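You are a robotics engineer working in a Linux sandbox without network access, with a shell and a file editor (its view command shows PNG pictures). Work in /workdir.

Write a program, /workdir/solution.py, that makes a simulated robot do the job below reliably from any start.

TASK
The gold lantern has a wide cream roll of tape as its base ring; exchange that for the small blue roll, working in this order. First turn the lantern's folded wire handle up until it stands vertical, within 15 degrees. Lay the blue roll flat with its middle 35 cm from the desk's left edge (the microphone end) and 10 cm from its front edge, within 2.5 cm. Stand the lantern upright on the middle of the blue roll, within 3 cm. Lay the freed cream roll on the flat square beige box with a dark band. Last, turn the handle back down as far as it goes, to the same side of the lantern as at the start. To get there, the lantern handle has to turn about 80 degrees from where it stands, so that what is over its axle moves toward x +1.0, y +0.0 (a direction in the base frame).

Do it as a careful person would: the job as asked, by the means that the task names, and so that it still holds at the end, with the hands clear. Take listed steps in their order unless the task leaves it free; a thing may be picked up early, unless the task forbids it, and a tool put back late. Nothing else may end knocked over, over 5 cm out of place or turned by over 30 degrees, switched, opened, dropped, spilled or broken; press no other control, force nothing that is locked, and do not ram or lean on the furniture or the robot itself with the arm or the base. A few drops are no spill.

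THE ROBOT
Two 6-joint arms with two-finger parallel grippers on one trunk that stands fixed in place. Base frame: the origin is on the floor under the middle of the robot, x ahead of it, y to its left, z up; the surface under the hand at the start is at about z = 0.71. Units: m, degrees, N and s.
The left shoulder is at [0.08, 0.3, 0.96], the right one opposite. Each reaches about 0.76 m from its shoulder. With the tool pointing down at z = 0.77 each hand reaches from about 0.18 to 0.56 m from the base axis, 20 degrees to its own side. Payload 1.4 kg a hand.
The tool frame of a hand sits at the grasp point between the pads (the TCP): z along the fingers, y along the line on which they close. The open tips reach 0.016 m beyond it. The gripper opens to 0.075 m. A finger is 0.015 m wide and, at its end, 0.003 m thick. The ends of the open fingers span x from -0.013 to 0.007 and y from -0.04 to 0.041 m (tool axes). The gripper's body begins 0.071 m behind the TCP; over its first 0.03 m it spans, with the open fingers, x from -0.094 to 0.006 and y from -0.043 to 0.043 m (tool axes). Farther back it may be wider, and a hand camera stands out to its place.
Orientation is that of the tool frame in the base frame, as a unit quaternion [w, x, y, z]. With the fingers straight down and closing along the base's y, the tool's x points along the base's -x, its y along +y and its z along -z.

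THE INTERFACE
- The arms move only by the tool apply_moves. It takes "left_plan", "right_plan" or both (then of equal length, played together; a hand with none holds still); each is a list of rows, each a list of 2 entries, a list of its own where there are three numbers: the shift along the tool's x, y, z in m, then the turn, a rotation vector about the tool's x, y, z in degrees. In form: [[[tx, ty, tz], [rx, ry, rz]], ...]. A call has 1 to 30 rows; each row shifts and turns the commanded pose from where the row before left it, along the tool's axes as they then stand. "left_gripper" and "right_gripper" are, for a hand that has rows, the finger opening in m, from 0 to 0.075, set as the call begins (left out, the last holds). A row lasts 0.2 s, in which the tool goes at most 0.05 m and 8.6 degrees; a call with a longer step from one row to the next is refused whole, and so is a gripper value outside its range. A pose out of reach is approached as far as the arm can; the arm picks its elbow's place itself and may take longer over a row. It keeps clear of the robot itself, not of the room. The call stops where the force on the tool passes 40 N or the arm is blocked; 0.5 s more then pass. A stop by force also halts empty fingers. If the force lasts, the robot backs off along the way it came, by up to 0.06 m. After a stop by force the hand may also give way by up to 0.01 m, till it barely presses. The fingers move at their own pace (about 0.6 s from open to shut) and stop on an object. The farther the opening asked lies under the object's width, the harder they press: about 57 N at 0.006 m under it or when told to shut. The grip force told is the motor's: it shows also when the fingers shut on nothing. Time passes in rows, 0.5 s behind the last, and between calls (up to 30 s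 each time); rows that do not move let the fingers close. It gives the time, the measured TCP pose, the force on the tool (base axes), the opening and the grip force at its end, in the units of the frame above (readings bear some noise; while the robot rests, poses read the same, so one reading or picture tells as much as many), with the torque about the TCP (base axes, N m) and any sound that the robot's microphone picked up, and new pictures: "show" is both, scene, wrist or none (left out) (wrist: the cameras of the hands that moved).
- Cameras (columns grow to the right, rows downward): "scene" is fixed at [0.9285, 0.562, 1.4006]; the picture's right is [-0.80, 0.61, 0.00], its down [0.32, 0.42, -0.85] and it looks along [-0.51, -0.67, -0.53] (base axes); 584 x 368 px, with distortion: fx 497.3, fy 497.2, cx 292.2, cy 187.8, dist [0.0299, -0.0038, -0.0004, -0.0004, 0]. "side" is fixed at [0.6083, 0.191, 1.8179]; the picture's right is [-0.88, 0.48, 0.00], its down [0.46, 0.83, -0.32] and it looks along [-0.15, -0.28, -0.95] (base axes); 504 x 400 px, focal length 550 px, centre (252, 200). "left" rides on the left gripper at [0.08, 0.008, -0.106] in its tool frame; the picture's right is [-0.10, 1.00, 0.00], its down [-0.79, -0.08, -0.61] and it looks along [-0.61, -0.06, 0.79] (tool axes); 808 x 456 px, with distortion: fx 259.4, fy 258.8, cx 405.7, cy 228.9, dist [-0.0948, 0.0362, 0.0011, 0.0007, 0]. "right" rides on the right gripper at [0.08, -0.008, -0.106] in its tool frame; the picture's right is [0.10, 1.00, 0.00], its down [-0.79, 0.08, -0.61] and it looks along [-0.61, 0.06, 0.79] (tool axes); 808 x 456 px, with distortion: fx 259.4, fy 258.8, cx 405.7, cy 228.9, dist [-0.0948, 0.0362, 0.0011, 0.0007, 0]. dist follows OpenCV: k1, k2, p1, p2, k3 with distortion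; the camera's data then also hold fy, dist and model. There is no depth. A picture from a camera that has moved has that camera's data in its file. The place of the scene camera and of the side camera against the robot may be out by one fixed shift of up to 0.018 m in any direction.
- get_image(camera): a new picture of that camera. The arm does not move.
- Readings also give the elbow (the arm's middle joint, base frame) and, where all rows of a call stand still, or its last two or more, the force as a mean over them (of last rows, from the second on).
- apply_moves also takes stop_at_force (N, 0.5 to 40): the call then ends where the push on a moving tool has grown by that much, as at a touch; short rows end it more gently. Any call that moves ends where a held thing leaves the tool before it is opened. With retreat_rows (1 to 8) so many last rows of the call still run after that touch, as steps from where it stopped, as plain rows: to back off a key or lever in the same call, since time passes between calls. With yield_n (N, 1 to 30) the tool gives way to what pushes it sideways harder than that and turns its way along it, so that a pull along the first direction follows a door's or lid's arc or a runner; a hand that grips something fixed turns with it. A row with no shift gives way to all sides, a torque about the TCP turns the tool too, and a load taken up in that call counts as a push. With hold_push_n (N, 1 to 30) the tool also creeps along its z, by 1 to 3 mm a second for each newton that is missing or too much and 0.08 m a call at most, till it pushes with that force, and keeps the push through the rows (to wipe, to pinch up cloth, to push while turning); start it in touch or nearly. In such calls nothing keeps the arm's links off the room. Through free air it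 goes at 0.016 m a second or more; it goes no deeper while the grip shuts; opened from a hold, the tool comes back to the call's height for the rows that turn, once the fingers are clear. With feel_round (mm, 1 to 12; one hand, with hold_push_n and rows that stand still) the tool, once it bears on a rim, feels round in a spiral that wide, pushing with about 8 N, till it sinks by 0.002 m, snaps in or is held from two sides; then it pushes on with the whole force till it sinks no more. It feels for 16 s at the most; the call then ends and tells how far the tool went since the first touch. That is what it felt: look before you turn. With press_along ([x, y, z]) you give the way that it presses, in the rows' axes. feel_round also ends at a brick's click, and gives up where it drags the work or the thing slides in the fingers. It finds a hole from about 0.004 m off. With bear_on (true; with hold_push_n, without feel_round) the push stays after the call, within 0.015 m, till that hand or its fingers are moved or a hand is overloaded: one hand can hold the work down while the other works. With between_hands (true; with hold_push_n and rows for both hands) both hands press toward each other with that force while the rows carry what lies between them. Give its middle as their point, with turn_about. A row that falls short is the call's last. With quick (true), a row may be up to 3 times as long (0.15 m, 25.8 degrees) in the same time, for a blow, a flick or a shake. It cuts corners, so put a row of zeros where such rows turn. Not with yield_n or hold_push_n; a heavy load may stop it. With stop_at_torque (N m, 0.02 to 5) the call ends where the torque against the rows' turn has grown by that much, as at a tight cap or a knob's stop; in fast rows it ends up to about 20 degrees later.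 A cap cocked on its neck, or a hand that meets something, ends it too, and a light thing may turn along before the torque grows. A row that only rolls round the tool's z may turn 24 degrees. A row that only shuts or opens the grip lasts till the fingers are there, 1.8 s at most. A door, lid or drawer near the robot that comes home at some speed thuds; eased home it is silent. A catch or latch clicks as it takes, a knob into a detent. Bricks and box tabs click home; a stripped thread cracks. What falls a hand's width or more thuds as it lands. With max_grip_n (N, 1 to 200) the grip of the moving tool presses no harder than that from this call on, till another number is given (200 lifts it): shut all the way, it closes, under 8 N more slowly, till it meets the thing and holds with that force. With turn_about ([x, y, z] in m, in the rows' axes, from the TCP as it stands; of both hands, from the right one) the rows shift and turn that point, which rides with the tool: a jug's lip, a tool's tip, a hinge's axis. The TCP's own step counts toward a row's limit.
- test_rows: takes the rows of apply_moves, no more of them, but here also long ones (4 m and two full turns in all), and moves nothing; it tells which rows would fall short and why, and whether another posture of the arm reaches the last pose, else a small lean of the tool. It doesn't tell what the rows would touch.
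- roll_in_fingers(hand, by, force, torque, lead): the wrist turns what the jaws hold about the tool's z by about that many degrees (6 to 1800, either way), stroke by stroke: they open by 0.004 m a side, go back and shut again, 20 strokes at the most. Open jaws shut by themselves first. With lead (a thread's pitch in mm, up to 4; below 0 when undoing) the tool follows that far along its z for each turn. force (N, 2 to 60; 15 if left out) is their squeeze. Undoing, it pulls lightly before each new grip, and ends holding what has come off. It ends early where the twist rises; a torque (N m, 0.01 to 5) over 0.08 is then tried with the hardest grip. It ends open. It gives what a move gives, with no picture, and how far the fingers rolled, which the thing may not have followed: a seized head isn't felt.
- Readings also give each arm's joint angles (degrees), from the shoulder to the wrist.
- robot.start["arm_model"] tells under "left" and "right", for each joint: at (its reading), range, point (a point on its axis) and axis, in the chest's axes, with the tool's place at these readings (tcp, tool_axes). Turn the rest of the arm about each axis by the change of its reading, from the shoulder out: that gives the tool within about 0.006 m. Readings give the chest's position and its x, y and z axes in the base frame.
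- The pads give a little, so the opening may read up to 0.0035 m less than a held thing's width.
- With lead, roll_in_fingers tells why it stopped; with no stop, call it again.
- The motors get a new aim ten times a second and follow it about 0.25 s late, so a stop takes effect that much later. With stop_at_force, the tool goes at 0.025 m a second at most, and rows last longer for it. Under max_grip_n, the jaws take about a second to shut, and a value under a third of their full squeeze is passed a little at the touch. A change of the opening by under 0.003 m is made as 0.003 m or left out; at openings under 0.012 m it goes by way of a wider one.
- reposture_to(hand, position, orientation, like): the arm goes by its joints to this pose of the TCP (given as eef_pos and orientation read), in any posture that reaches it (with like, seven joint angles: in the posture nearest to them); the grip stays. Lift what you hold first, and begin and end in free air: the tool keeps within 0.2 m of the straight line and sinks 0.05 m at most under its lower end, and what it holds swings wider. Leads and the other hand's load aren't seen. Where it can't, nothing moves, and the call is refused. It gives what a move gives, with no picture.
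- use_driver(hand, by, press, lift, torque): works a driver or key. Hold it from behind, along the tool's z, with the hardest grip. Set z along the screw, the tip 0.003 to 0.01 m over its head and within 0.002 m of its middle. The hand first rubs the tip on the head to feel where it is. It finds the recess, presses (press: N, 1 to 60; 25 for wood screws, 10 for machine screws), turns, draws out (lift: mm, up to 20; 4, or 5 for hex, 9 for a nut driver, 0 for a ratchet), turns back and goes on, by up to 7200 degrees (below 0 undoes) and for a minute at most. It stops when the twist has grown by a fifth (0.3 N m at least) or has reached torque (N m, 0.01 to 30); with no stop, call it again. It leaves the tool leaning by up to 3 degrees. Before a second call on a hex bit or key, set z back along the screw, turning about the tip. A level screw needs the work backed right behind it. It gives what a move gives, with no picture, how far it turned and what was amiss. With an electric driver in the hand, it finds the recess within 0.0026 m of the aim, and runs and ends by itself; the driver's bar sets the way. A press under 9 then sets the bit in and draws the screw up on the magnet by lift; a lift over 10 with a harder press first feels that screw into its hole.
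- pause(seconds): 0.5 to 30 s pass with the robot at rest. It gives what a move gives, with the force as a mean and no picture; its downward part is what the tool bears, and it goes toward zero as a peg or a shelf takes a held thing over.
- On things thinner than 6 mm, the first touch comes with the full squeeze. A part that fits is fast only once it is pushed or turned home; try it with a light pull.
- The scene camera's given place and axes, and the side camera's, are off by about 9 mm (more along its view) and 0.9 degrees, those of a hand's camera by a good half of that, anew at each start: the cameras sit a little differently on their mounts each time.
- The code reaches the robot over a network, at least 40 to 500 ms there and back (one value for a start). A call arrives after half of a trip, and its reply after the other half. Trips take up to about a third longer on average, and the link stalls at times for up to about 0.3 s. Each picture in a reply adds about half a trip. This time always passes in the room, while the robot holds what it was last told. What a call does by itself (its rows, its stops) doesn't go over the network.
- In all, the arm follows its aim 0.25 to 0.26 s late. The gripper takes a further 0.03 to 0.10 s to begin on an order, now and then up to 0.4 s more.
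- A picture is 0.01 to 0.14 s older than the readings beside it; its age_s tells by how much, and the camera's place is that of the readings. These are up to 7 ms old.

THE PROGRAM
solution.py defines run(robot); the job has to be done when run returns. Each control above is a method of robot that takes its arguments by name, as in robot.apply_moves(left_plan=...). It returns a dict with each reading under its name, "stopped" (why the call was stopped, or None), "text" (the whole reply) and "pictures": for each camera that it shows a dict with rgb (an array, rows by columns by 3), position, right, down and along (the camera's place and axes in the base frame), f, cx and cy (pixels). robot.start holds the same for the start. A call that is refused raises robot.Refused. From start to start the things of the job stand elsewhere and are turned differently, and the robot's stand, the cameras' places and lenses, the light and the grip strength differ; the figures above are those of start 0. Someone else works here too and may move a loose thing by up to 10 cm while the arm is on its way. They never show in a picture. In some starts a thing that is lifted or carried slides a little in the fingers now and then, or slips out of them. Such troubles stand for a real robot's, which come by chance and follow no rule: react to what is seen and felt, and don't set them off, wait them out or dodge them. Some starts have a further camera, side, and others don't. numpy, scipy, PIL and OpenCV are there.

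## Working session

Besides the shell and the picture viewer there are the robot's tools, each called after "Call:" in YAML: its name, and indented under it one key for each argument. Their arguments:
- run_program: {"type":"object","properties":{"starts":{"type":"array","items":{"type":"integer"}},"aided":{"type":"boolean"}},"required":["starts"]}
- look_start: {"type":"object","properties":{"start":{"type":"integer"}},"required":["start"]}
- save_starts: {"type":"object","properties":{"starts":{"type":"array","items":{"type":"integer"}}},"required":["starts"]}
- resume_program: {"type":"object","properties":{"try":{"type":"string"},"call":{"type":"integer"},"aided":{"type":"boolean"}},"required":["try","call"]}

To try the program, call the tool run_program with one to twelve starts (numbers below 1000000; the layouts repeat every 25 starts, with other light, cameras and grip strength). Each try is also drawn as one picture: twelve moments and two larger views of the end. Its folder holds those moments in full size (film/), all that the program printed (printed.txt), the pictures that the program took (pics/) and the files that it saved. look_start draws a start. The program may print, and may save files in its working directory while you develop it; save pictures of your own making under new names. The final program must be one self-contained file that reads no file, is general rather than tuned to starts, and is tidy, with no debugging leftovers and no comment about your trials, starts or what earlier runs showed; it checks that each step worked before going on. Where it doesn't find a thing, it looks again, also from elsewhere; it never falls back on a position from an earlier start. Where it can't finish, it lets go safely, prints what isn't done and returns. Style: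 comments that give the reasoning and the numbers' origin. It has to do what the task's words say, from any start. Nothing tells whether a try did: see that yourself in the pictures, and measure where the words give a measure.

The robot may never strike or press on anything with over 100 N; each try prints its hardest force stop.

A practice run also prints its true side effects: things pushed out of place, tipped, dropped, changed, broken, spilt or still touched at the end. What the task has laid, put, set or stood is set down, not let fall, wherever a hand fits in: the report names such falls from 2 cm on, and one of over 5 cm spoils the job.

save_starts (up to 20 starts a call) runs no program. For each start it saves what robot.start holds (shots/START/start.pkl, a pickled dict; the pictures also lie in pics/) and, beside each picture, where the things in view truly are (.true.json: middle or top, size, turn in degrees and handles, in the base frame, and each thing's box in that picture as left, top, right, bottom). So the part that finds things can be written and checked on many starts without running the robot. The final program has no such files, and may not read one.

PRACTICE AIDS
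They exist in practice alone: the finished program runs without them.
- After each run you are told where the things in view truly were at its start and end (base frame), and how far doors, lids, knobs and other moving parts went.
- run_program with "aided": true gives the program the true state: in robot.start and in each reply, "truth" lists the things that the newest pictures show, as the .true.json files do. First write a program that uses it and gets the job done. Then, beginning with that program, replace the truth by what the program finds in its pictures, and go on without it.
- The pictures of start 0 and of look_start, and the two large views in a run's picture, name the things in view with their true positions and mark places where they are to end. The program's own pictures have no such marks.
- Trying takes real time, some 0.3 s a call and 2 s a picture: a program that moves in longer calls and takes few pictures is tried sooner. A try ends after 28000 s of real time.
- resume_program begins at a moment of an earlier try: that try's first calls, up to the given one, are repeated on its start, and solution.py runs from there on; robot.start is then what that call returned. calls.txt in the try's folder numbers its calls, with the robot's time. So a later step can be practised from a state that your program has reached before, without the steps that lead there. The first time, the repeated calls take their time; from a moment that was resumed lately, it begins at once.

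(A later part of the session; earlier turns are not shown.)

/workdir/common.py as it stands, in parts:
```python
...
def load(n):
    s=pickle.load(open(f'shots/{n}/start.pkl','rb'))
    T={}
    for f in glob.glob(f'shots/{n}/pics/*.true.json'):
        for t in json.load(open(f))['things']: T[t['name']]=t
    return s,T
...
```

```bash
cd /workdir; ls; ls dev runs; cat common.py; cat dev/base.py; cat dev/kin.py
```

```text
common.py
dev
pics
runs
shots
solution.py
start0
dev:
an2.py
an3.py
an4.py
base.py
e1.py
e2.py
fing.py
fing2.py
kin.py
mont.py
mounts.pkl
ortho.py
over.py
prof.py
shape.py
vis0.py
zoom.py

runs:
003_start8
005_start0
006_start10
006_start17
006_start22
import pickle,json,glob,numpy as np,cv2
def load(n):
    s=pickle.load(open(f'shots/{n}/start.pkl','rb'))
    T={}
    for f in glob.glob(f'shots/{n}/pics/*.true.json'):
        for t in json.load(open(f))['things']: T[t['name']]=t
    return s,T
from scipy.spatial.transform import Rotation as Rot
from scipy.optimize import least_squares
np.set_printoptions(precision=4,suppress=True,linewidth=170)
def camR(p):
    R=np.array([p['right'],p['down'],p['along']]).T
    u,_,v=np.linalg.svd(R);return u@v
def proj(p,X,R=None,c=None):
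    R=camR(p) if R is None else R; c=np.array(p['position']) if c is None else c
    Y=(np.atleast_2d(X)-c)@R
    x,y=Y[:,0]/Y[:,2],Y[:,1]/Y[:,2]
    k=p.get('dist',[0]*5);r2=x*x+y*y
    d=1+k[0]*r2+k[1]*r2*r2+k[4]*r2**3
    return np.c_[p['f']*(x*d+2*k[2]*x*y+k[3]*(r2+2*x*x))+p['cx'],p.get('fy',p['f'])*(y*d+k[2]*(r2+2*y*y)+2*k[3]*x*y)+p['cy']]
A=np.linspace(0,2*np.pi,72,endpoint=False)
def circ(c,r,z): return np.c_[c[0]+r*np.cos(A),c[1]+r*np.sin(A),np.full(len(A),z)]
def shape(t):
    n=t['name']
    if t.get('tilt',0)>1: return None
    if n in('insulating tape','masking tape'):
        return np.vstack([circ(t['centre'],t['size'][0]/2,z) for z in t['foot_top_z']])
    if n=='lantern dial': return np.vstack([circ(t['centre'],.0155,t['centre'][2]+z) for z in(-.004,.004)])
    if n=='thumb ball':
        return np.vstack([circ(t['centre'],.017*np.cos(a),t['centre'][2]+.017*np.sin(a)) for a in np.linspace(-1.5,1.5,21)])
    if n=='sealed box of bass strings':
        a=np.radians(t['yaw']);R=np.array([[np.cos(a),-np.sin(a)],[np.sin(a),np.cos(a)]])
        q=np.array([[1,1],[1,-1],[-1,1],[-1,-1]])*.055@R.T+t['centre'][:2]
        return np.vstack([np.c_[q,np.full(4,z)] for z in t['foot_top_z']])
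    if n=='steel tumbler': return np.vstack([circ(t['centre'],.04,t['foot_top_z'][1]),circ(t['centre'],.031,t['foot_top_z'][0])])
    if n=='table lantern':
        z=t['foot_top_z'][0]
        return np.vstack([circ(t['centre'],.05,z+.033),circ(t['centre'],.044,z),circ(t['centre'],.026,z+.132)])
    if n=='felt desk mat':
        a=np.radians(t['yaw']);R=np.array([[np.cos(a),-np.sin(a)],[np.sin(a),np.cos(a)]])
        r=.012
        q=np.vstack([circ([i*(.35-r),j*(.171-r)],r,0)[:,:2] for i in(-1,1) for j in(-1,1)])@R.T+t['centre'][:2]
        return np.c_[q,np.full(len(q),.712)]
def truepose(p,things,verbose=False,use=None):
    H,W=p['rgb'].shape[:2];R0=camR(p);c0=np.array(p['position'])
    ob=[]
    for t in things:
        if 'box' not in t or (use and t['name'] not in use): continue
        X=shape(t)
        if X is None: continue
        b=np.array(t['box'],float)
        if b[0]<-60 or b[1]<-60 or b[2]>W+60 or b[3]>H+60: continue
        ob.append((t['name'],X,b))
    def res(x):
        R=Rot.from_rotvec(x[:3]).as_matrix()@R0;o=[]
        for n,X,b in ob:
            u=proj(p,X,R,c0+x[3:]);o+=list(np.r_[u.min(0),u.max(0)]-b)
        return np.r_[o,x[:3]/.2,x[3:]/.05]
    r=least_squares(res,np.zeros(6),loss='soft_l1',f_scale=.7,x_scale=[.01]*3+[.003]*3)
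    if verbose:
        for i,o in enumerate(ob): print('   ',o[0],r.fun[4*i:4*i+4].round(1))
    return Rot.from_rotvec(r.x[:3]).as_matrix()@R0,c0+r.x[3:],r.x,len(ob),np.sqrt(np.mean(r.fun[:-6]**2)) if ob else 0
import numpy as np, cv2, pickle
from scipy.spatial.transform import Rotation as Rot
np.set_printoptions(precision=4,suppress=True,linewidth=170)
def qmat(q): return Rot.from_quat([q[1],q[2],q[3],q[0]]).as_matrix()
def frame(heading,tilt=0,lean=0):
    """heading: azimuth of tool -x; tilt: about tool y (fingers swing to heading); lean: about the horizontal heading axis (fingers swing to heading's left)"""
    return Rot.from_euler('ZXY',[heading,lean,180-tilt],degrees=True).as_matrix()
class Dev:
    def __init__(s,robot):
        s.r=robot;s.last=robot.start;s.log=[];s.keep(robot.start,'start')
    def keep(s,rep,tag):
        s.last=rep;s.log.append((tag,rep))
    def save(s): pickle.dump(s.log,open('log.pkl','wb'))
    def pose(s,h): return np.array(s.last[h+'_eef_pos']),qmat(s.last[h+'_orientation'])
    def rows(s,h,way,step=.04,turn=7):
        p,R=s.pose(h);rows=[]
        for q,S in way:
            S=R if S is None else S;q=np.array(q,float)
            w=Rot.from_matrix(R.T@S).as_rotvec()
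            n=int(max(1,np.ceil(np.linalg.norm(q-p)/step),np.ceil(np.degrees(np.linalg.norm(w))/turn)))
            for i in range(n):
                Ri=R@Rot.from_rotvec(w*i/n).as_matrix()
                rows.append([(Ri.T@(q-p)/n).tolist(),np.degrees(w/n).tolist()])
            p,R=q,S
        return rows
    def go(s,h,way,tag='',grip=None,show='none',step=.04,turn=7,**kw):
        rows=s.rows(h,way,step,turn)
        for i in range(0,len(rows),30):
            a={h+'_plan':rows[i:i+30]}
            if grip is not None:a[h+'_gripper']=grip
            rep=s.r.apply_moves(show=show if i+30>=len(rows) else 'none',**a,**kw);rep['args']=a;s.keep(rep,tag)
        p,R=s.pose(h);S=way[-1][1]
        print(tag,'t',rep['time_s'],'err',((p-way[-1][0])*1e3).round(1),np.degrees(Rot.from_matrix(R@S.T).as_rotvec()).round(1) if S is not None else '','F',rep[h+'_wrist_force'],'gap',rep[h+'_finger_gap'],rep[h+'_grip_force'],rep['stopped'] or '')
        return rep
    def pic(s,c,tag=''):
        rep=s.r.get_image(camera=c);s.log.append((tag,rep));return rep
    def truth(s,name):
        for tag,rep in s.log[::-1]:
            t=rep.get('truth') or []
            if isinstance(t,dict): t=t.get('things',t)
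            for x in t:
                if x['name']==name:return x
import numpy as np
from scipy.spatial.transform import Rotation as Rot
UP,FORE,BEND,WR,HAND,CRANK=.264,.2522,np.radians(13.75),.0739,.1664,.0439
def fk(q,side):
    # q: azimuth, shoulder, elbow, pitch, yaw(0 straight), roll  (rad)
    A=Rot.from_euler('Z',q[0]).as_matrix();d=lambda a:A@[np.sin(a),0,np.cos(a)]
    s=np.array([.06,.3*side,.9601])+A@[.02,0,0];e=s+UP*d(q[1]);w=e+FORE*d(q[1]+q[2]-BEND);a=q[1]+q[2]+q[3];k=w+WR*d(a)
    R=A@Rot.from_euler('YXZ',[a,q[4],q[5]]).as_matrix()
    return k+R@[CRANK,0,HAND],R
def ik(p,R,side):
    k=p-R@[CRANK,0,HAND]-[.06,.3*side,.9601];az=np.arctan2(k[1],k[0]);A=Rot.from_euler('Z',az).as_matrix()
    a,y,r=Rot.from_matrix(A.T@R).as_euler('YXZ');a%=2*np.pi
    u,v=np.hypot(k[0],k[1])-.02-WR*np.sin(a),k[2]-WR*np.cos(a);D=np.hypot(u,v)
    b=np.arccos(np.clip((D*D-UP**2-FORE**2)/(2*UP*FORE),-1,1));s=np.arctan2(u,v)-np.arctan2(FORE*np.sin(b),UP+FORE*np.cos(b))
    return np.array([az,s,b+BEND,a-s-b-BEND,y,r])
```

```bash
cd /workdir; cat dev/vis0.py; cat dev/e2.py; cat dev/fing2.py; cat dev/mont.py dev/ortho.py dev/over.py
```

```text
import sys;sys.path.insert(0,'/workdir')
from common import *
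from scipy.ndimage import maximum_filter1d,gaussian_filter1d
def qmat(q): return Rot.from_quat([q[1],q[2],q[3],q[0]]).as_matrix()
def rv(w): return Rot.from_rotvec(w).as_matrix()
def lens(p,Y):
    z=np.maximum(Y[...,2],1e-3);x,y=Y[...,0]/z,Y[...,1]/z
    k=p.get('dist',[0]*5);r2=np.minimum(x*x+y*y,6)
    d=1+k[0]*r2+k[1]*r2*r2
    return np.stack([p['f']*(x*d+2*k[2]*x*y+k[3]*(r2+2*x*x))+p['cx'],p.get('fy',p['f'])*(y*d+k[2]*(r2+2*y*y)+2*k[3]*x*y)+p['cy']],-1)
def rays(p,u):
    K=np.array([[p['f'],0,p['cx']],[0,p.get('fy',p['f']),p['cy']],[0,0,1]])
    x=cv2.undistortPointsIter(np.array(u,float).reshape(-1,1,2),K,np.array(p.get('dist',[0]*5),float),None,None,(3,40,1e-8))[:,0]
    return np.c_[x,np.ones(len(x))]
def logim(p): return cv2.GaussianBlur(np.log(p['rgb'].astype('f4').mean(2)+12),(0,0),.8)
def segs(P,step):
    P=np.array(P,float);o=[]
    for a,b in zip(P[:-1],P[1:]):
        n=max(1,int(np.linalg.norm(b-a)/step));t=np.linspace(0,1,n+1)[:,None];q=a+(b-a)*t;o.append(np.stack([q[:-1],q[1:]],1))
    return np.concatenate(o)
def profile(img,U,reach):
    t=U[:,1]-U[:,0];n=np.c_[t[:,1],-t[:,0]];n/=np.linalg.norm(n,axis=1)[:,None]+1e-9
    s=np.arange(-reach-1,reach+2)
    g=0
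    for w in(.17,.5,.83):
        q=(U[:,0]+t*w)[:,None]+n[:,None]*s[:,None]
        g=g+cv2.remap(img,q[...,0].astype('f4'),q[...,1].astype('f4'),cv2.INTER_LINEAR,borderMode=cv2.BORDER_CONSTANT,borderValue=np.nan)
    return np.nan_to_num(g[:,2:]-g[:,:-2])/3,n
def fit(img,model,sigma,sign,ok,reach=40,x0=None,seed=0,g0=.12):
    sigma=np.array(sigma,float);x=np.zeros(len(sigma)) if x0 is None else x0/sigma;rng=np.random.default_rng(seed);P=len(x)
    def lin(x,reach):
        U=model(x*sigma);g,n=profile(img,U,reach);m=U.mean(1)
        J=np.stack([((model((x+e*.01)*sigma).mean(1)-m)*n).sum(1)*100 for e in np.eye(P)],1)
        g=np.where(sign[:,None]==0,abs(g),np.maximum(g*sign[:,None],0))*ok(U)[:,None]
        return g,J
    if reach>6:
        g,J=lin(x,reach);keep=g.max(1)>0;g,J=g[keep],J[keep];r=g*g/(g*g+g0*g0)
        D=rng.normal(size=(3000,P))*1.2-x
        for w in(6,4,3,2,1.5,1,.7):
            rr=gaussian_filter1d(maximum_filter1d(r,int(w)*2+1,axis=1),w/2+.3,axis=1);rr[:,[0,-1]]=0
            S=rr[np.arange(len(J)),np.clip(np.rint(D@J.T)+reach,0,2*reach).astype(int)].sum(1)-.5*((D+x)**2).sum(1)
            top=D[np.argsort(-S)[:30]]
            H=J.T@J/len(J)/(w*.5)**2*P+np.eye(P)*4
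            D=np.vstack([top,np.repeat(top,40,0)+rng.normal(size=(1200,P))@np.linalg.inv(np.linalg.cholesky(H))])
        x=x+top[0]
    for w in(4,3,2,2):
        g,J=lin(x,w+1);s=np.arange(-w-1,w+2);i=np.arange(len(g))
        k=np.clip((g*np.exp(-.5*(s/w)**2)).argmax(1),1,2*w+1);a,b,c=g[i,k-1],g[i,k],g[i,k+1]
        d=s[k]+np.clip(.5*(a-c)/np.minimum(a-2*b+c,-1e-6),-1,1);q=b*b/(b*b+g0*g0)*(b>=np.maximum(a,c))
        dx=np.zeros(P)
        for _ in range(6):
            e=d-J@dx;W=q/(1+(e/.7)**2)**2 if _>1 else q/(1+(e/2)**2)
            H=J.T@(J*W[:,None])+np.eye(P);dx=np.linalg.solve(H,J.T@(W*d)-x)
        x=x+dx
    return x*sigma,q/(1+(e/1.)**2)**2,np.linalg.inv(H)*np.outer(sigma,sigma),e
def free(p,U):
    H,W=p['rgb'].shape[:2];m=U.mean(1)
    return (m[:,0]>3)&(m[:,0]<W-4)&(m[:,1]>3)&(m[:,1]<H-4)&(np.linalg.norm(U[:,1]-U[:,0],axis=1)<60)
def matsegs(c,yaw,z=.7115):
    a=np.radians(yaw+90);R=np.array([[np.cos(a),-np.sin(a),0],[np.sin(a),np.cos(a),0],[0,0,1]])
    d,w,r=.171,.35,.015
    S=[segs([[-d,-w+r,0],[-d,w-r,0]],.012),segs([[-d+r,w,0],[d-r,w,0]],.008),segs([[d,w-r,0],[d,-w+r,0]],.012),segs([[d-r,-w,0],[-d+r,-w,0]],.012),segs([[-d-.001,w+.28,0],[-d-.001,w+.01,0]],.012)]
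    lab=np.concatenate([np.full(len(s),i) for i,s in enumerate(S)])
    return np.concatenate(S)@R.T+[c[0],c[1],z],lab
def localize(p,tcp,mat,yaw):
    S,lab=matsegs(mat,yaw);R0=camR(p);c0=p['position'];img=logim(p)
    def cam(x): D=rv(x[:3]);return D@R0,tcp+x[3:]+D@(c0-tcp)
    def model(x): R,c=cam(x);return lens(p,(S-c)@R)
    def ok(U):
        m=U.mean(1);return free(p,U)&~((m[:,1]>330)&(abs(m[:,0]-400)<200))
    x,q,C,e=fit(img,model,[.05]*3+[.006]*3,np.ones(len(S)),ok)
    return x,q,C,e,lab,cam(x),model(x)
def draw(p,U,q,k=1):
    im=(255*(p['rgb'][:,:,::-1]/255.)**.7).astype('uint8');im=cv2.resize(im,None,fx=k,fy=k,interpolation=cv2.INTER_CUBIC)
    for u,w in zip(U,q):
        if abs(u).max()<2000: cv2.circle(im,tuple(((u.mean(0)+.5)*k*16-8).astype(int)),16,(0,255,0) if w>.3 else (0,0,255),-1,cv2.LINE_AA,4)
    return im
if __name__=='__main__':
    import time
    log=pickle.load(open('runs/005_start0/log.pkl','rb'));ims=[];ls=[]
    for t,r in log:
        if 'right' in r.get('pictures',{}) and 'right_eef_pos' in r:
            p=r['pictures']['right'];tcp=np.array(r['right_eef_pos']);Rt=qmat(r['right_orientation']);t0=time.time()
            x,q,C,e,lab,_,U=localize(p,tcp,[.563,-.342],-90)
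            print(f'{t:6}',np.degrees(x[:3]).round(1),(x[3:]*1e3).round(0),'tool',np.degrees(Rt.T@x[:3]).round(1),(Rt.T@x[3:]*1e3).round(0),'sd',np.degrees(np.sqrt(np.diag(C))[:3]).max().round(1),(np.sqrt(np.diag(C))[3:]*1e3).max().round(1),[int(q[lab==i].sum()) for i in range(5)],np.delete(r['right_joint angles'],2).round())
            ims.append(draw(p,U,q));ls.append(t)
    from mont import mont
    mont(ims[1:19:2],ls[1:19:2],'pics/v.jpg',gamma=1)
import builtins
def run(robot):
    d=Dev(robot)
    global print
    print=lambda *a:None
    try:
        L=np.array(d.truth('table lantern')['centre']);o=np.array([L[0]-.45,L[1]+.12,0])
        h='left'
        p,R=d.pose(h)
        d.go(h,[(p+[0,0,.14],R)],'lup',show='wrist')
        for i,(p,R) in enumerate([((.36,.25,1.05),frame(0,15)),((.33,.15,1.05),frame(-20,20)),((.42,.3,1.03),frame(10,5))]):
            d.go(h,[(np.array(p)+o*[.5,1,0],R)],f'l{i}',show='wrist')
        d.go(h,[((.3,.35,1.05),frame(0,0))],'lpark')
        h='right'
        for i,(p,R) in enumerate([((.4,-.3,1.02),frame(0)),((.33,-.15,1.03),frame(0,15)),((.4,-.05,1.0),frame(20,10)),((.42,0.03,1.0),frame(50,20)),((.44,0.0,.97),frame(90,0,-35)),((.42,-.2,1.0),frame(90,0,-30)),((.3,-.17,.95),frame(90,0,-30)),
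              ((.35,-.3,.95),frame(45,20)),((.45,-.45,.9),frame(-60,10)),((.48,-.33,.84),frame(0,20)),((.38,-.35,.82),frame(0,0)),((.42,-.3,.85),frame(60,0)),((.4,-.3,1.02),frame(0))]):
            d.go(h,[(np.array(p)+o*[.5,1,0],R)],f'a{i}',show='wrist')
        p,R=d.pose(h)
        for ax in range(3):
            for s in [1]*4+[-1]*5:
                rep=robot.apply_moves(right_plan=[[(np.eye(3)[ax]*.003*s).tolist(),[0,0,0]]]);rep['args']={'right_plan':[[(np.eye(3)[ax]*.003*s).tolist(),[0,0,0]]]};d.keep(rep,f's{ax}')
        d.go('right',[((.4,-.08,1.02),frame(0))],'show')
        d.go('left',[((.36,.2,1.1),frame(-80,55))],'see',show='both')
        d.go('right',[((.4,-.08,1.02),frame(90))],'show2')
        d.go('left',[((.36,.2,1.1),frame(-80,55))],'see2',show='both')
    finally: d.save()
from vis0 import *
import os
OUT=np.array([[.0065,.0625,-.063],[.0065,.0625,-.052],[.0065,.060,-.045],[.0065,.0465,-.008],[.0065,.0402,.016]])
TIP=np.array([[.0065,.0402,.0175],[.0065,.0375,.0175]])
INN=np.array([[-.004,.0375,.015],[-.022,.0375,-.011],[-.040,.0375,-.038]])
V0=np.vstack([OUT,TIP,INN]);pairs=[(0,1,3),(1,2,3),(2,3,10),(3,4,7),(5,6,2),(7,8,8),(8,9,8)]
def wire(V,gap):
    S=[]
    for a,b,n in pairs:
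        t=np.linspace(0,1,n+1)[:,None];q=V[a]+(V[b]-V[a])*t;S.append(np.stack([q[:-1],q[1:]],1))
    S=np.concatenate(S)-[0,(.075-gap)/2,0]
    return np.concatenate([S[:,::-1],S*[1,-1,1]])
def mountcam(p,r,h):
    Rt=qmat(r[h+'_orientation']);return Rt.T@camR(p),Rt.T@(p['position']-np.array(r[h+'_eef_pos']))
data=[]
for n in sorted(map(int,os.listdir('shots'))):
    s,T=load(n)
    for h in('right','left'): data.append((f'{n}{h[0]}',s['pictures'][h],*mountcam(s['pictures'][h],s,h),s[h+'_finger_gap']))
def pr(d,S,x): return lens(d[1],(S-d[3]-x[3:])@(rv(x[:3])@d[2]))
V=V0.copy();sig=np.array([.006]*3+[.004]*3)
for it in range(3):
    obs=[];ims=[];ls=[]
    for d in data:
        S=wire(V,d[4]);img=logim(d[1])
        x,q,C,e=fit(img,lambda x:pr(d,S,x),sig,np.ones(len(S)),lambda U:free(d[1],U),reach=45,g0=.08)
        U=pr(d,S,x);t=U[:,1]-U[:,0];n=np.c_[t[:,1],-t[:,0]];n/=np.linalg.norm(n,axis=1)[:,None]
        obs.append((d,x,U.mean(1)+n*e[:,None],n,q));ims.append(draw(d[1],U,q)[150:400,150:660]);ls.append(f'{d[0]} {q.mean():.2f}')
    X=np.array([o[1] for o in obs]);Q=np.array([o[4].mean() for o in obs]);good=[o for o in obs if o[4].mean()>.4]
    print(it,len(good),np.percentile(Q,[5,25,50,75]),'mean',X[Q>.4].mean(0),'sd',X[Q>.4].std(0))
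    for _ in range(3):
        H=np.eye(V.size)/.003**2;b=-(V-V0).ravel()/.003**2;keep=[]
        for d,x,m,n,q in good:
            f=lambda V,x:((pr(d,wire(V,d[4]),x).mean(1)-m)*n).sum(1)*np.sqrt(q)*2
            r0=f(V,x);Jv=np.stack([(f(V+1e-5*e.reshape(-1,3),x)-r0)/1e-5 for e in np.eye(V.size)],1);Jx=np.stack([(f(V,x+1e-5*e)-r0)/1e-5 for e in np.eye(6)],1)
            Hx=np.linalg.inv(Jx.T@Jx+np.diag(sig**-2));bx=-Jx.T@r0-x/sig**2;B=Jv.T@Jx
            H+=Jv.T@Jv-B@Hx@B.T;b+=-Jv.T@r0-B@Hx@bx;keep.append((x,Hx,bx,B))
        dv=np.linalg.solve(H,b);V=V+dv.reshape(-1,3)
        for x,Hx,bx,B in keep:x+=Hx@(bx-B.T@dv)
print(V.round(4).tolist());pickle.dump({o[0][0]:(o[1],o[4].mean()) for o in obs},open('dev/mounts.pkl','wb'))
from mont import mont
i=np.argsort(Q);i=np.r_[i[:8],i[20::20]]
mont([ims[k] for k in i],[ls[k] for k in i],'pics/v.jpg',4,480,1)
import sys,pickle,numpy as np,cv2
def mont(ims,labels,out,cols=3,w=640,gamma=.7):
    o=[]
    for im,l in zip(ims,labels):
        im=(255*(im/255.)**gamma).astype('uint8');H=int(w*456/808) if ims[0].shape[1]==808 else int(w*ims[0].shape[0]/ims[0].shape[1])
        im=cv2.resize(im,(w,H),interpolation=cv2.INTER_AREA if im.shape[1]>w else cv2.INTER_CUBIC);cv2.putText(im,str(l),(4,16),0,.55,(0,255,0),1);o.append(im)
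    while len(o)%cols:o.append(o[0]*0)
    cv2.imwrite(out,np.vstack([np.hstack(o[i:i+cols]) for i in range(0,len(o),cols)]))
if __name__=='__main__':
    log=pickle.load(open(sys.argv[1]+'/log.pkl','rb'));cam=sys.argv[2];tags=sys.argv[3:]
    ims=[];ls=[]
    for t,r in log:
        if cam in r.get('pictures',{}) and (not tags or t in tags): ims.append(r['pictures'][cam]['rgb'][:,:,::-1]);ls.append(t)
    mont(ims,ls,'pics/v.jpg')
from vis0 import *
def ortho(p,R,c,x0,x1,y0,y1,z,res):
    X,Y=np.meshgrid(np.arange(x1,x0,-res),np.arange(y1,y0,-res),indexing='ij')
    Q=(np.stack([X,Y,X*0+z],-1)-c)@R;u=lens(p,Q).astype('f4');u[Q[...,2]<.01]=-5
    im=cv2.remap((255*(p['rgb'][:,:,::-1]/255.)**.6).astype('uint8'),u[...,0],u[...,1],cv2.INTER_CUBIC)
    return im
log=pickle.load(open('runs/005_start0/log.pkl','rb'));o=[]
L={t:r for t,r in log if 'pictures' in r and 'right' in r['pictures'] and 'right_eef_pos' in r}
def grid(im,x1,y1,res):
    for x in(.39,.734):
        for y in np.arange(-.7,.5,.05): cv2.circle(im,(int(round((y1-y)/res)),int(round((x1-x)/res))),1,(0,255,0),-1)
    for y in(.008,.43,-.692):
        for x in np.arange(.39,.8,.02): cv2.circle(im,(int(round((y1-y)/res)),int(round((x1-x)/res))),1,(0,255,0),-1)
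    return im
for t,h in(('a0','right'),('a1','right'),('start','left')):
    r=L[t];p=r['pictures'][h];x,q,C,e,lab,(R,c),U=localize(p,np.array(r[h+'_eef_pos']),[.563,-.342],-90)
    o.append(grid(ortho(p,R,c,.35,.76,-.74,.5,.7105,.0007),.76,.5,.0007))
o[0]=o[0][300:];o[1]=o[1][200:]
cv2.imwrite('pics/v.jpg',np.vstack(o))
from vis0 import *
from mont import mont
def get(run,tag,h,mat):
    log=pickle.load(open(f'runs/{run}/log.pkl','rb'));r=[r for t,r in log if t==tag and h in r.get('pictures',{})][0];p=r['pictures'][h]
    x,q,C,e,lab,(R,c),U=localize(p,np.array(r[h+'_eef_pos']),mat,-90);return p,R,c
def poly(im,p,R,c,P,k,off=(0,0),col=(0,255,0)):
    Q=(np.array(P,float)-c)@R;u=(lens(p,Q)-off+.5)*k-.5;ok=(Q[:,2]>.02)&(abs(u).max(1)<4000)
    for i in range(len(u)-1):
        if ok[i] and ok[i+1]: cv2.line(im,tuple((u[i]*16).astype(int)),tuple((u[i+1]*16).astype(int)),col,1,cv2.LINE_AA,4)
def loop(piv,a,w=.0475,L=.1595):
    t=np.linspace(0,np.pi,20);s=np.r_[0,L-w+w*np.sin(t),0];y=np.r_[w,w*np.cos(t),-w];a=np.radians(a)
    return piv+np.c_[-s*np.sin(a),y,s*np.cos(a)]
if __name__=='__main__':
    o=[]
    for tag,a in[('a4',80),('at',80),('arc40',44.2),('arc0',2),('a2',80),('a1',80)]:
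        p,R,c=get('005_start0',tag,'right',[.563,-.342]);u=lens(p,(np.array([.48,-.12,.81])-c)@R).astype(int)-[105,90];u=np.maximum(u,0)
        im=cv2.resize((255*(p['rgb'][u[1]:u[1]+180,u[0]:u[0]+210,::-1]/255.)**.8).astype('uint8'),None,fx=3,fy=3,interpolation=cv2.INTER_CUBIC)
        for r,z in[(.05,.768),(.026,.872),(.015,.772),(.015,.80),(.056,.738)]: poly(im,p,R,c,circ([.5,-.12],r,z),3,u)
        poly(im,p,R,c,loop(np.array([.5,-.12,.771]),a),3,u,(255,255,0));o.append(im)
    cv2.imwrite('pics/v.jpg',np.vstack([np.hstack(o[:3]),np.hstack(o[3:])]))
```

View /workdir/start0/pics/000_scene.png

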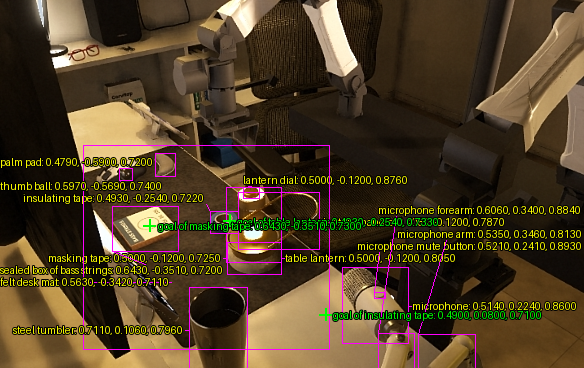

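View /workdir/start0/pics/000_right.png

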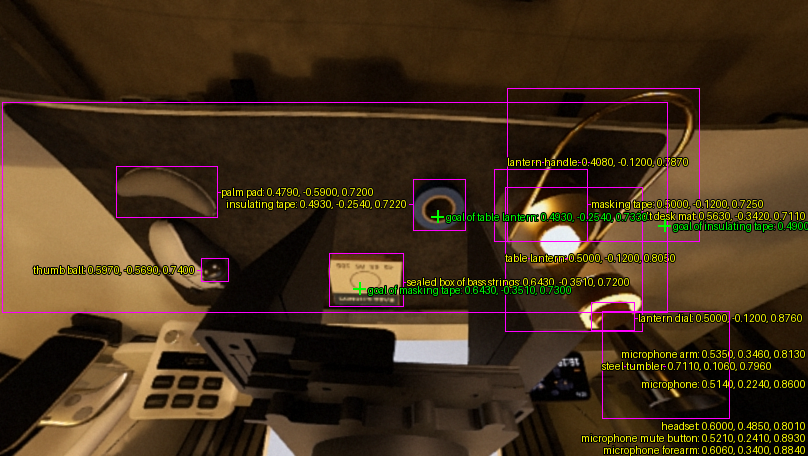

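View /workdir/start0/pics/000_left.png

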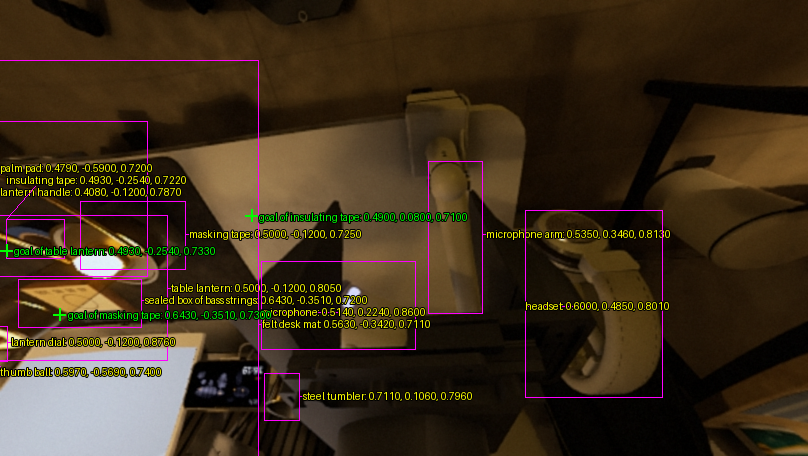

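View /workdir/start0/pics/000_side.png

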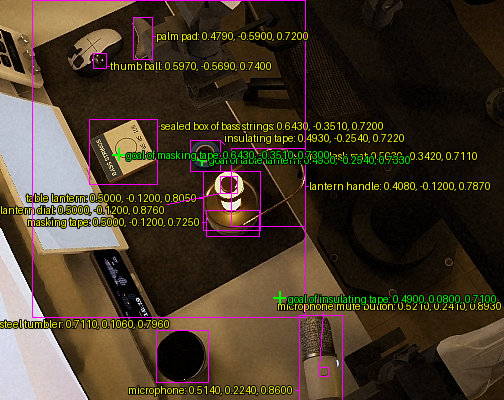

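```bash
cd /workdir; python3 dev/mont.py runs/005_start0 right a0 a2 a4 pre2 cage arc40 pinch carry down back away a1; python3 - <<'E'
import json,glob
for f in glob.glob('/workdir/shots/0/pics/*side*.true.json'):
    for t in json.load(open(f))['things']: print({k:v for k,v in t.items() if k!='box'})
E
```

```text
{'name': 'lantern handle', 'centre': [0.408, -0.12, 0.787], 'handles': [[0.343, -0.12, 0.799]], 'moves': 'turns', 'axis': [0.0, -1.0, 0.0], 'pivot': [0.5, -0.12, 0.771], 'now': 80.0, 'shut_open': [-80.0, 80.0]}
{'name': 'insulating tape', 'centre': [0.493, -0.254, 0.722], 'size': [0.062, 0.062, 0.019], 'yaw': 162.0, 'tilt': 0, 'foot_top_z': [0.713, 0.732]}
{'name': 'desk left side', 'top': [0.52, 0.12, 0.71], 'size': [0.2, 0.22], 'yaw': -90.0}
{'name': 'table lantern', 'centre': [0.5, -0.12, 0.805], 'size': [0.1, 0.1, 0.134], 'yaw': -90.0, 'tilt': 0, 'foot_top_z': [0.738, 0.872]}
{'name': 'masking tape', 'centre': [0.5, -0.12, 0.725], 'size': [0.112, 0.112, 0.025], 'yaw': -90.0, 'tilt': 0, 'foot_top_z': [0.713, 0.738]}
{'name': 'sealed box of bass strings', 'centre': [0.643, -0.351, 0.72], 'size': [0.11, 0.11, 0.014], 'yaw': -91.0, 'tilt': 0, 'foot_top_z': [0.713, 0.727]}
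{'name': 'microphone mute button', 'centre': [0.521, 0.241, 0.893], 'handles': [[0.521, 0.24, 0.895]], 'moves': 'slides', 'axis': [0.09, 0.21, -0.97], 'now': -0.0, 'shut_open': [0.0, 0.002]}
{'name': 'microphone', 'centre': [0.514, 0.224, 0.86], 'moves': 'turns', 'axis': [-0.92, 0.4, 0.0], 'pivot': [0.565, 0.317, 0.888], 'now': -0.0, 'shut_open': [-10.0, 45.0]}
{'name': 'microphone arm', 'centre': [0.535, 0.346, 0.813], 'handles': [[0.532, 0.345, 0.812]], 'moves': 'turns', 'axis': [0.0, 0.0, 1.0], 'pivot': [0.425, 0.332, 0.8], 'now': 0.0, 'shut_open': [-50.0, 15.0]}
{'name': 'lantern dial', 'centre': [0.5, -0.12, 0.876], 'handles': [[0.5, -0.12, 0.877]], 'moves': 'turns', 'axis': [0.0, 0.0, -1.0], 'pivot': [0.5, -0.12, 0.872], 'now': 120.0, 'shut_open': [0.0, 180.0]}
{'name': 'microphone forearm', 'centre': [0.606, 0.34, 0.884], 'moves': 'turns', 'axis': [0.0, 0.0, 1.0], 'pivot': [0.64, 0.359, 0.825], 'now': -0.0, 'shut_open': [-40.0, 60.0]}
{'name': 'felt desk mat', 'centre': [0.563, -0.342, 0.711], 'size': [0.7, 0.342, 0.003], 'yaw': -90.0, 'tilt': 0, 'foot_top_z': [0.71, 0.713]}
{'name': 'headset', 'centre': [0.6, 0.485, 0.801], 'size': [0.084, 0.181, 0.197], 'yaw': -90.0, 'tilt': 0, 'foot_top_z': [0.703, 0.9]}
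{'name': 'palm pad', 'centre': [0.479, -0.59, 0.72], 'corners': [[0.518, -0.551, 0.717], [0.482, -0.549, 0.715], [0.455, -0.617, 0.717], [0.481, -0.641, 0.717]], 'top_z': 0.734}
{'name': 'thumb ball', 'centre': [0.597, -0.569, 0.74], 'moves': 'turns', 'axis': [0.1, -0.7, 0.71], 'pivot': [0.597, -0.569, 0.74], 'now': -0.0, 'shut_open': [0.0, 360.0]}
{'name': 'steel tumbler', 'centre': [0.711, 0.106, 0.796], 'size': [0.082, 0.08, 0.172], 'yaw': -90.0, 'tilt': 0, 'foot_top_z': [0.71, 0.882]}
```

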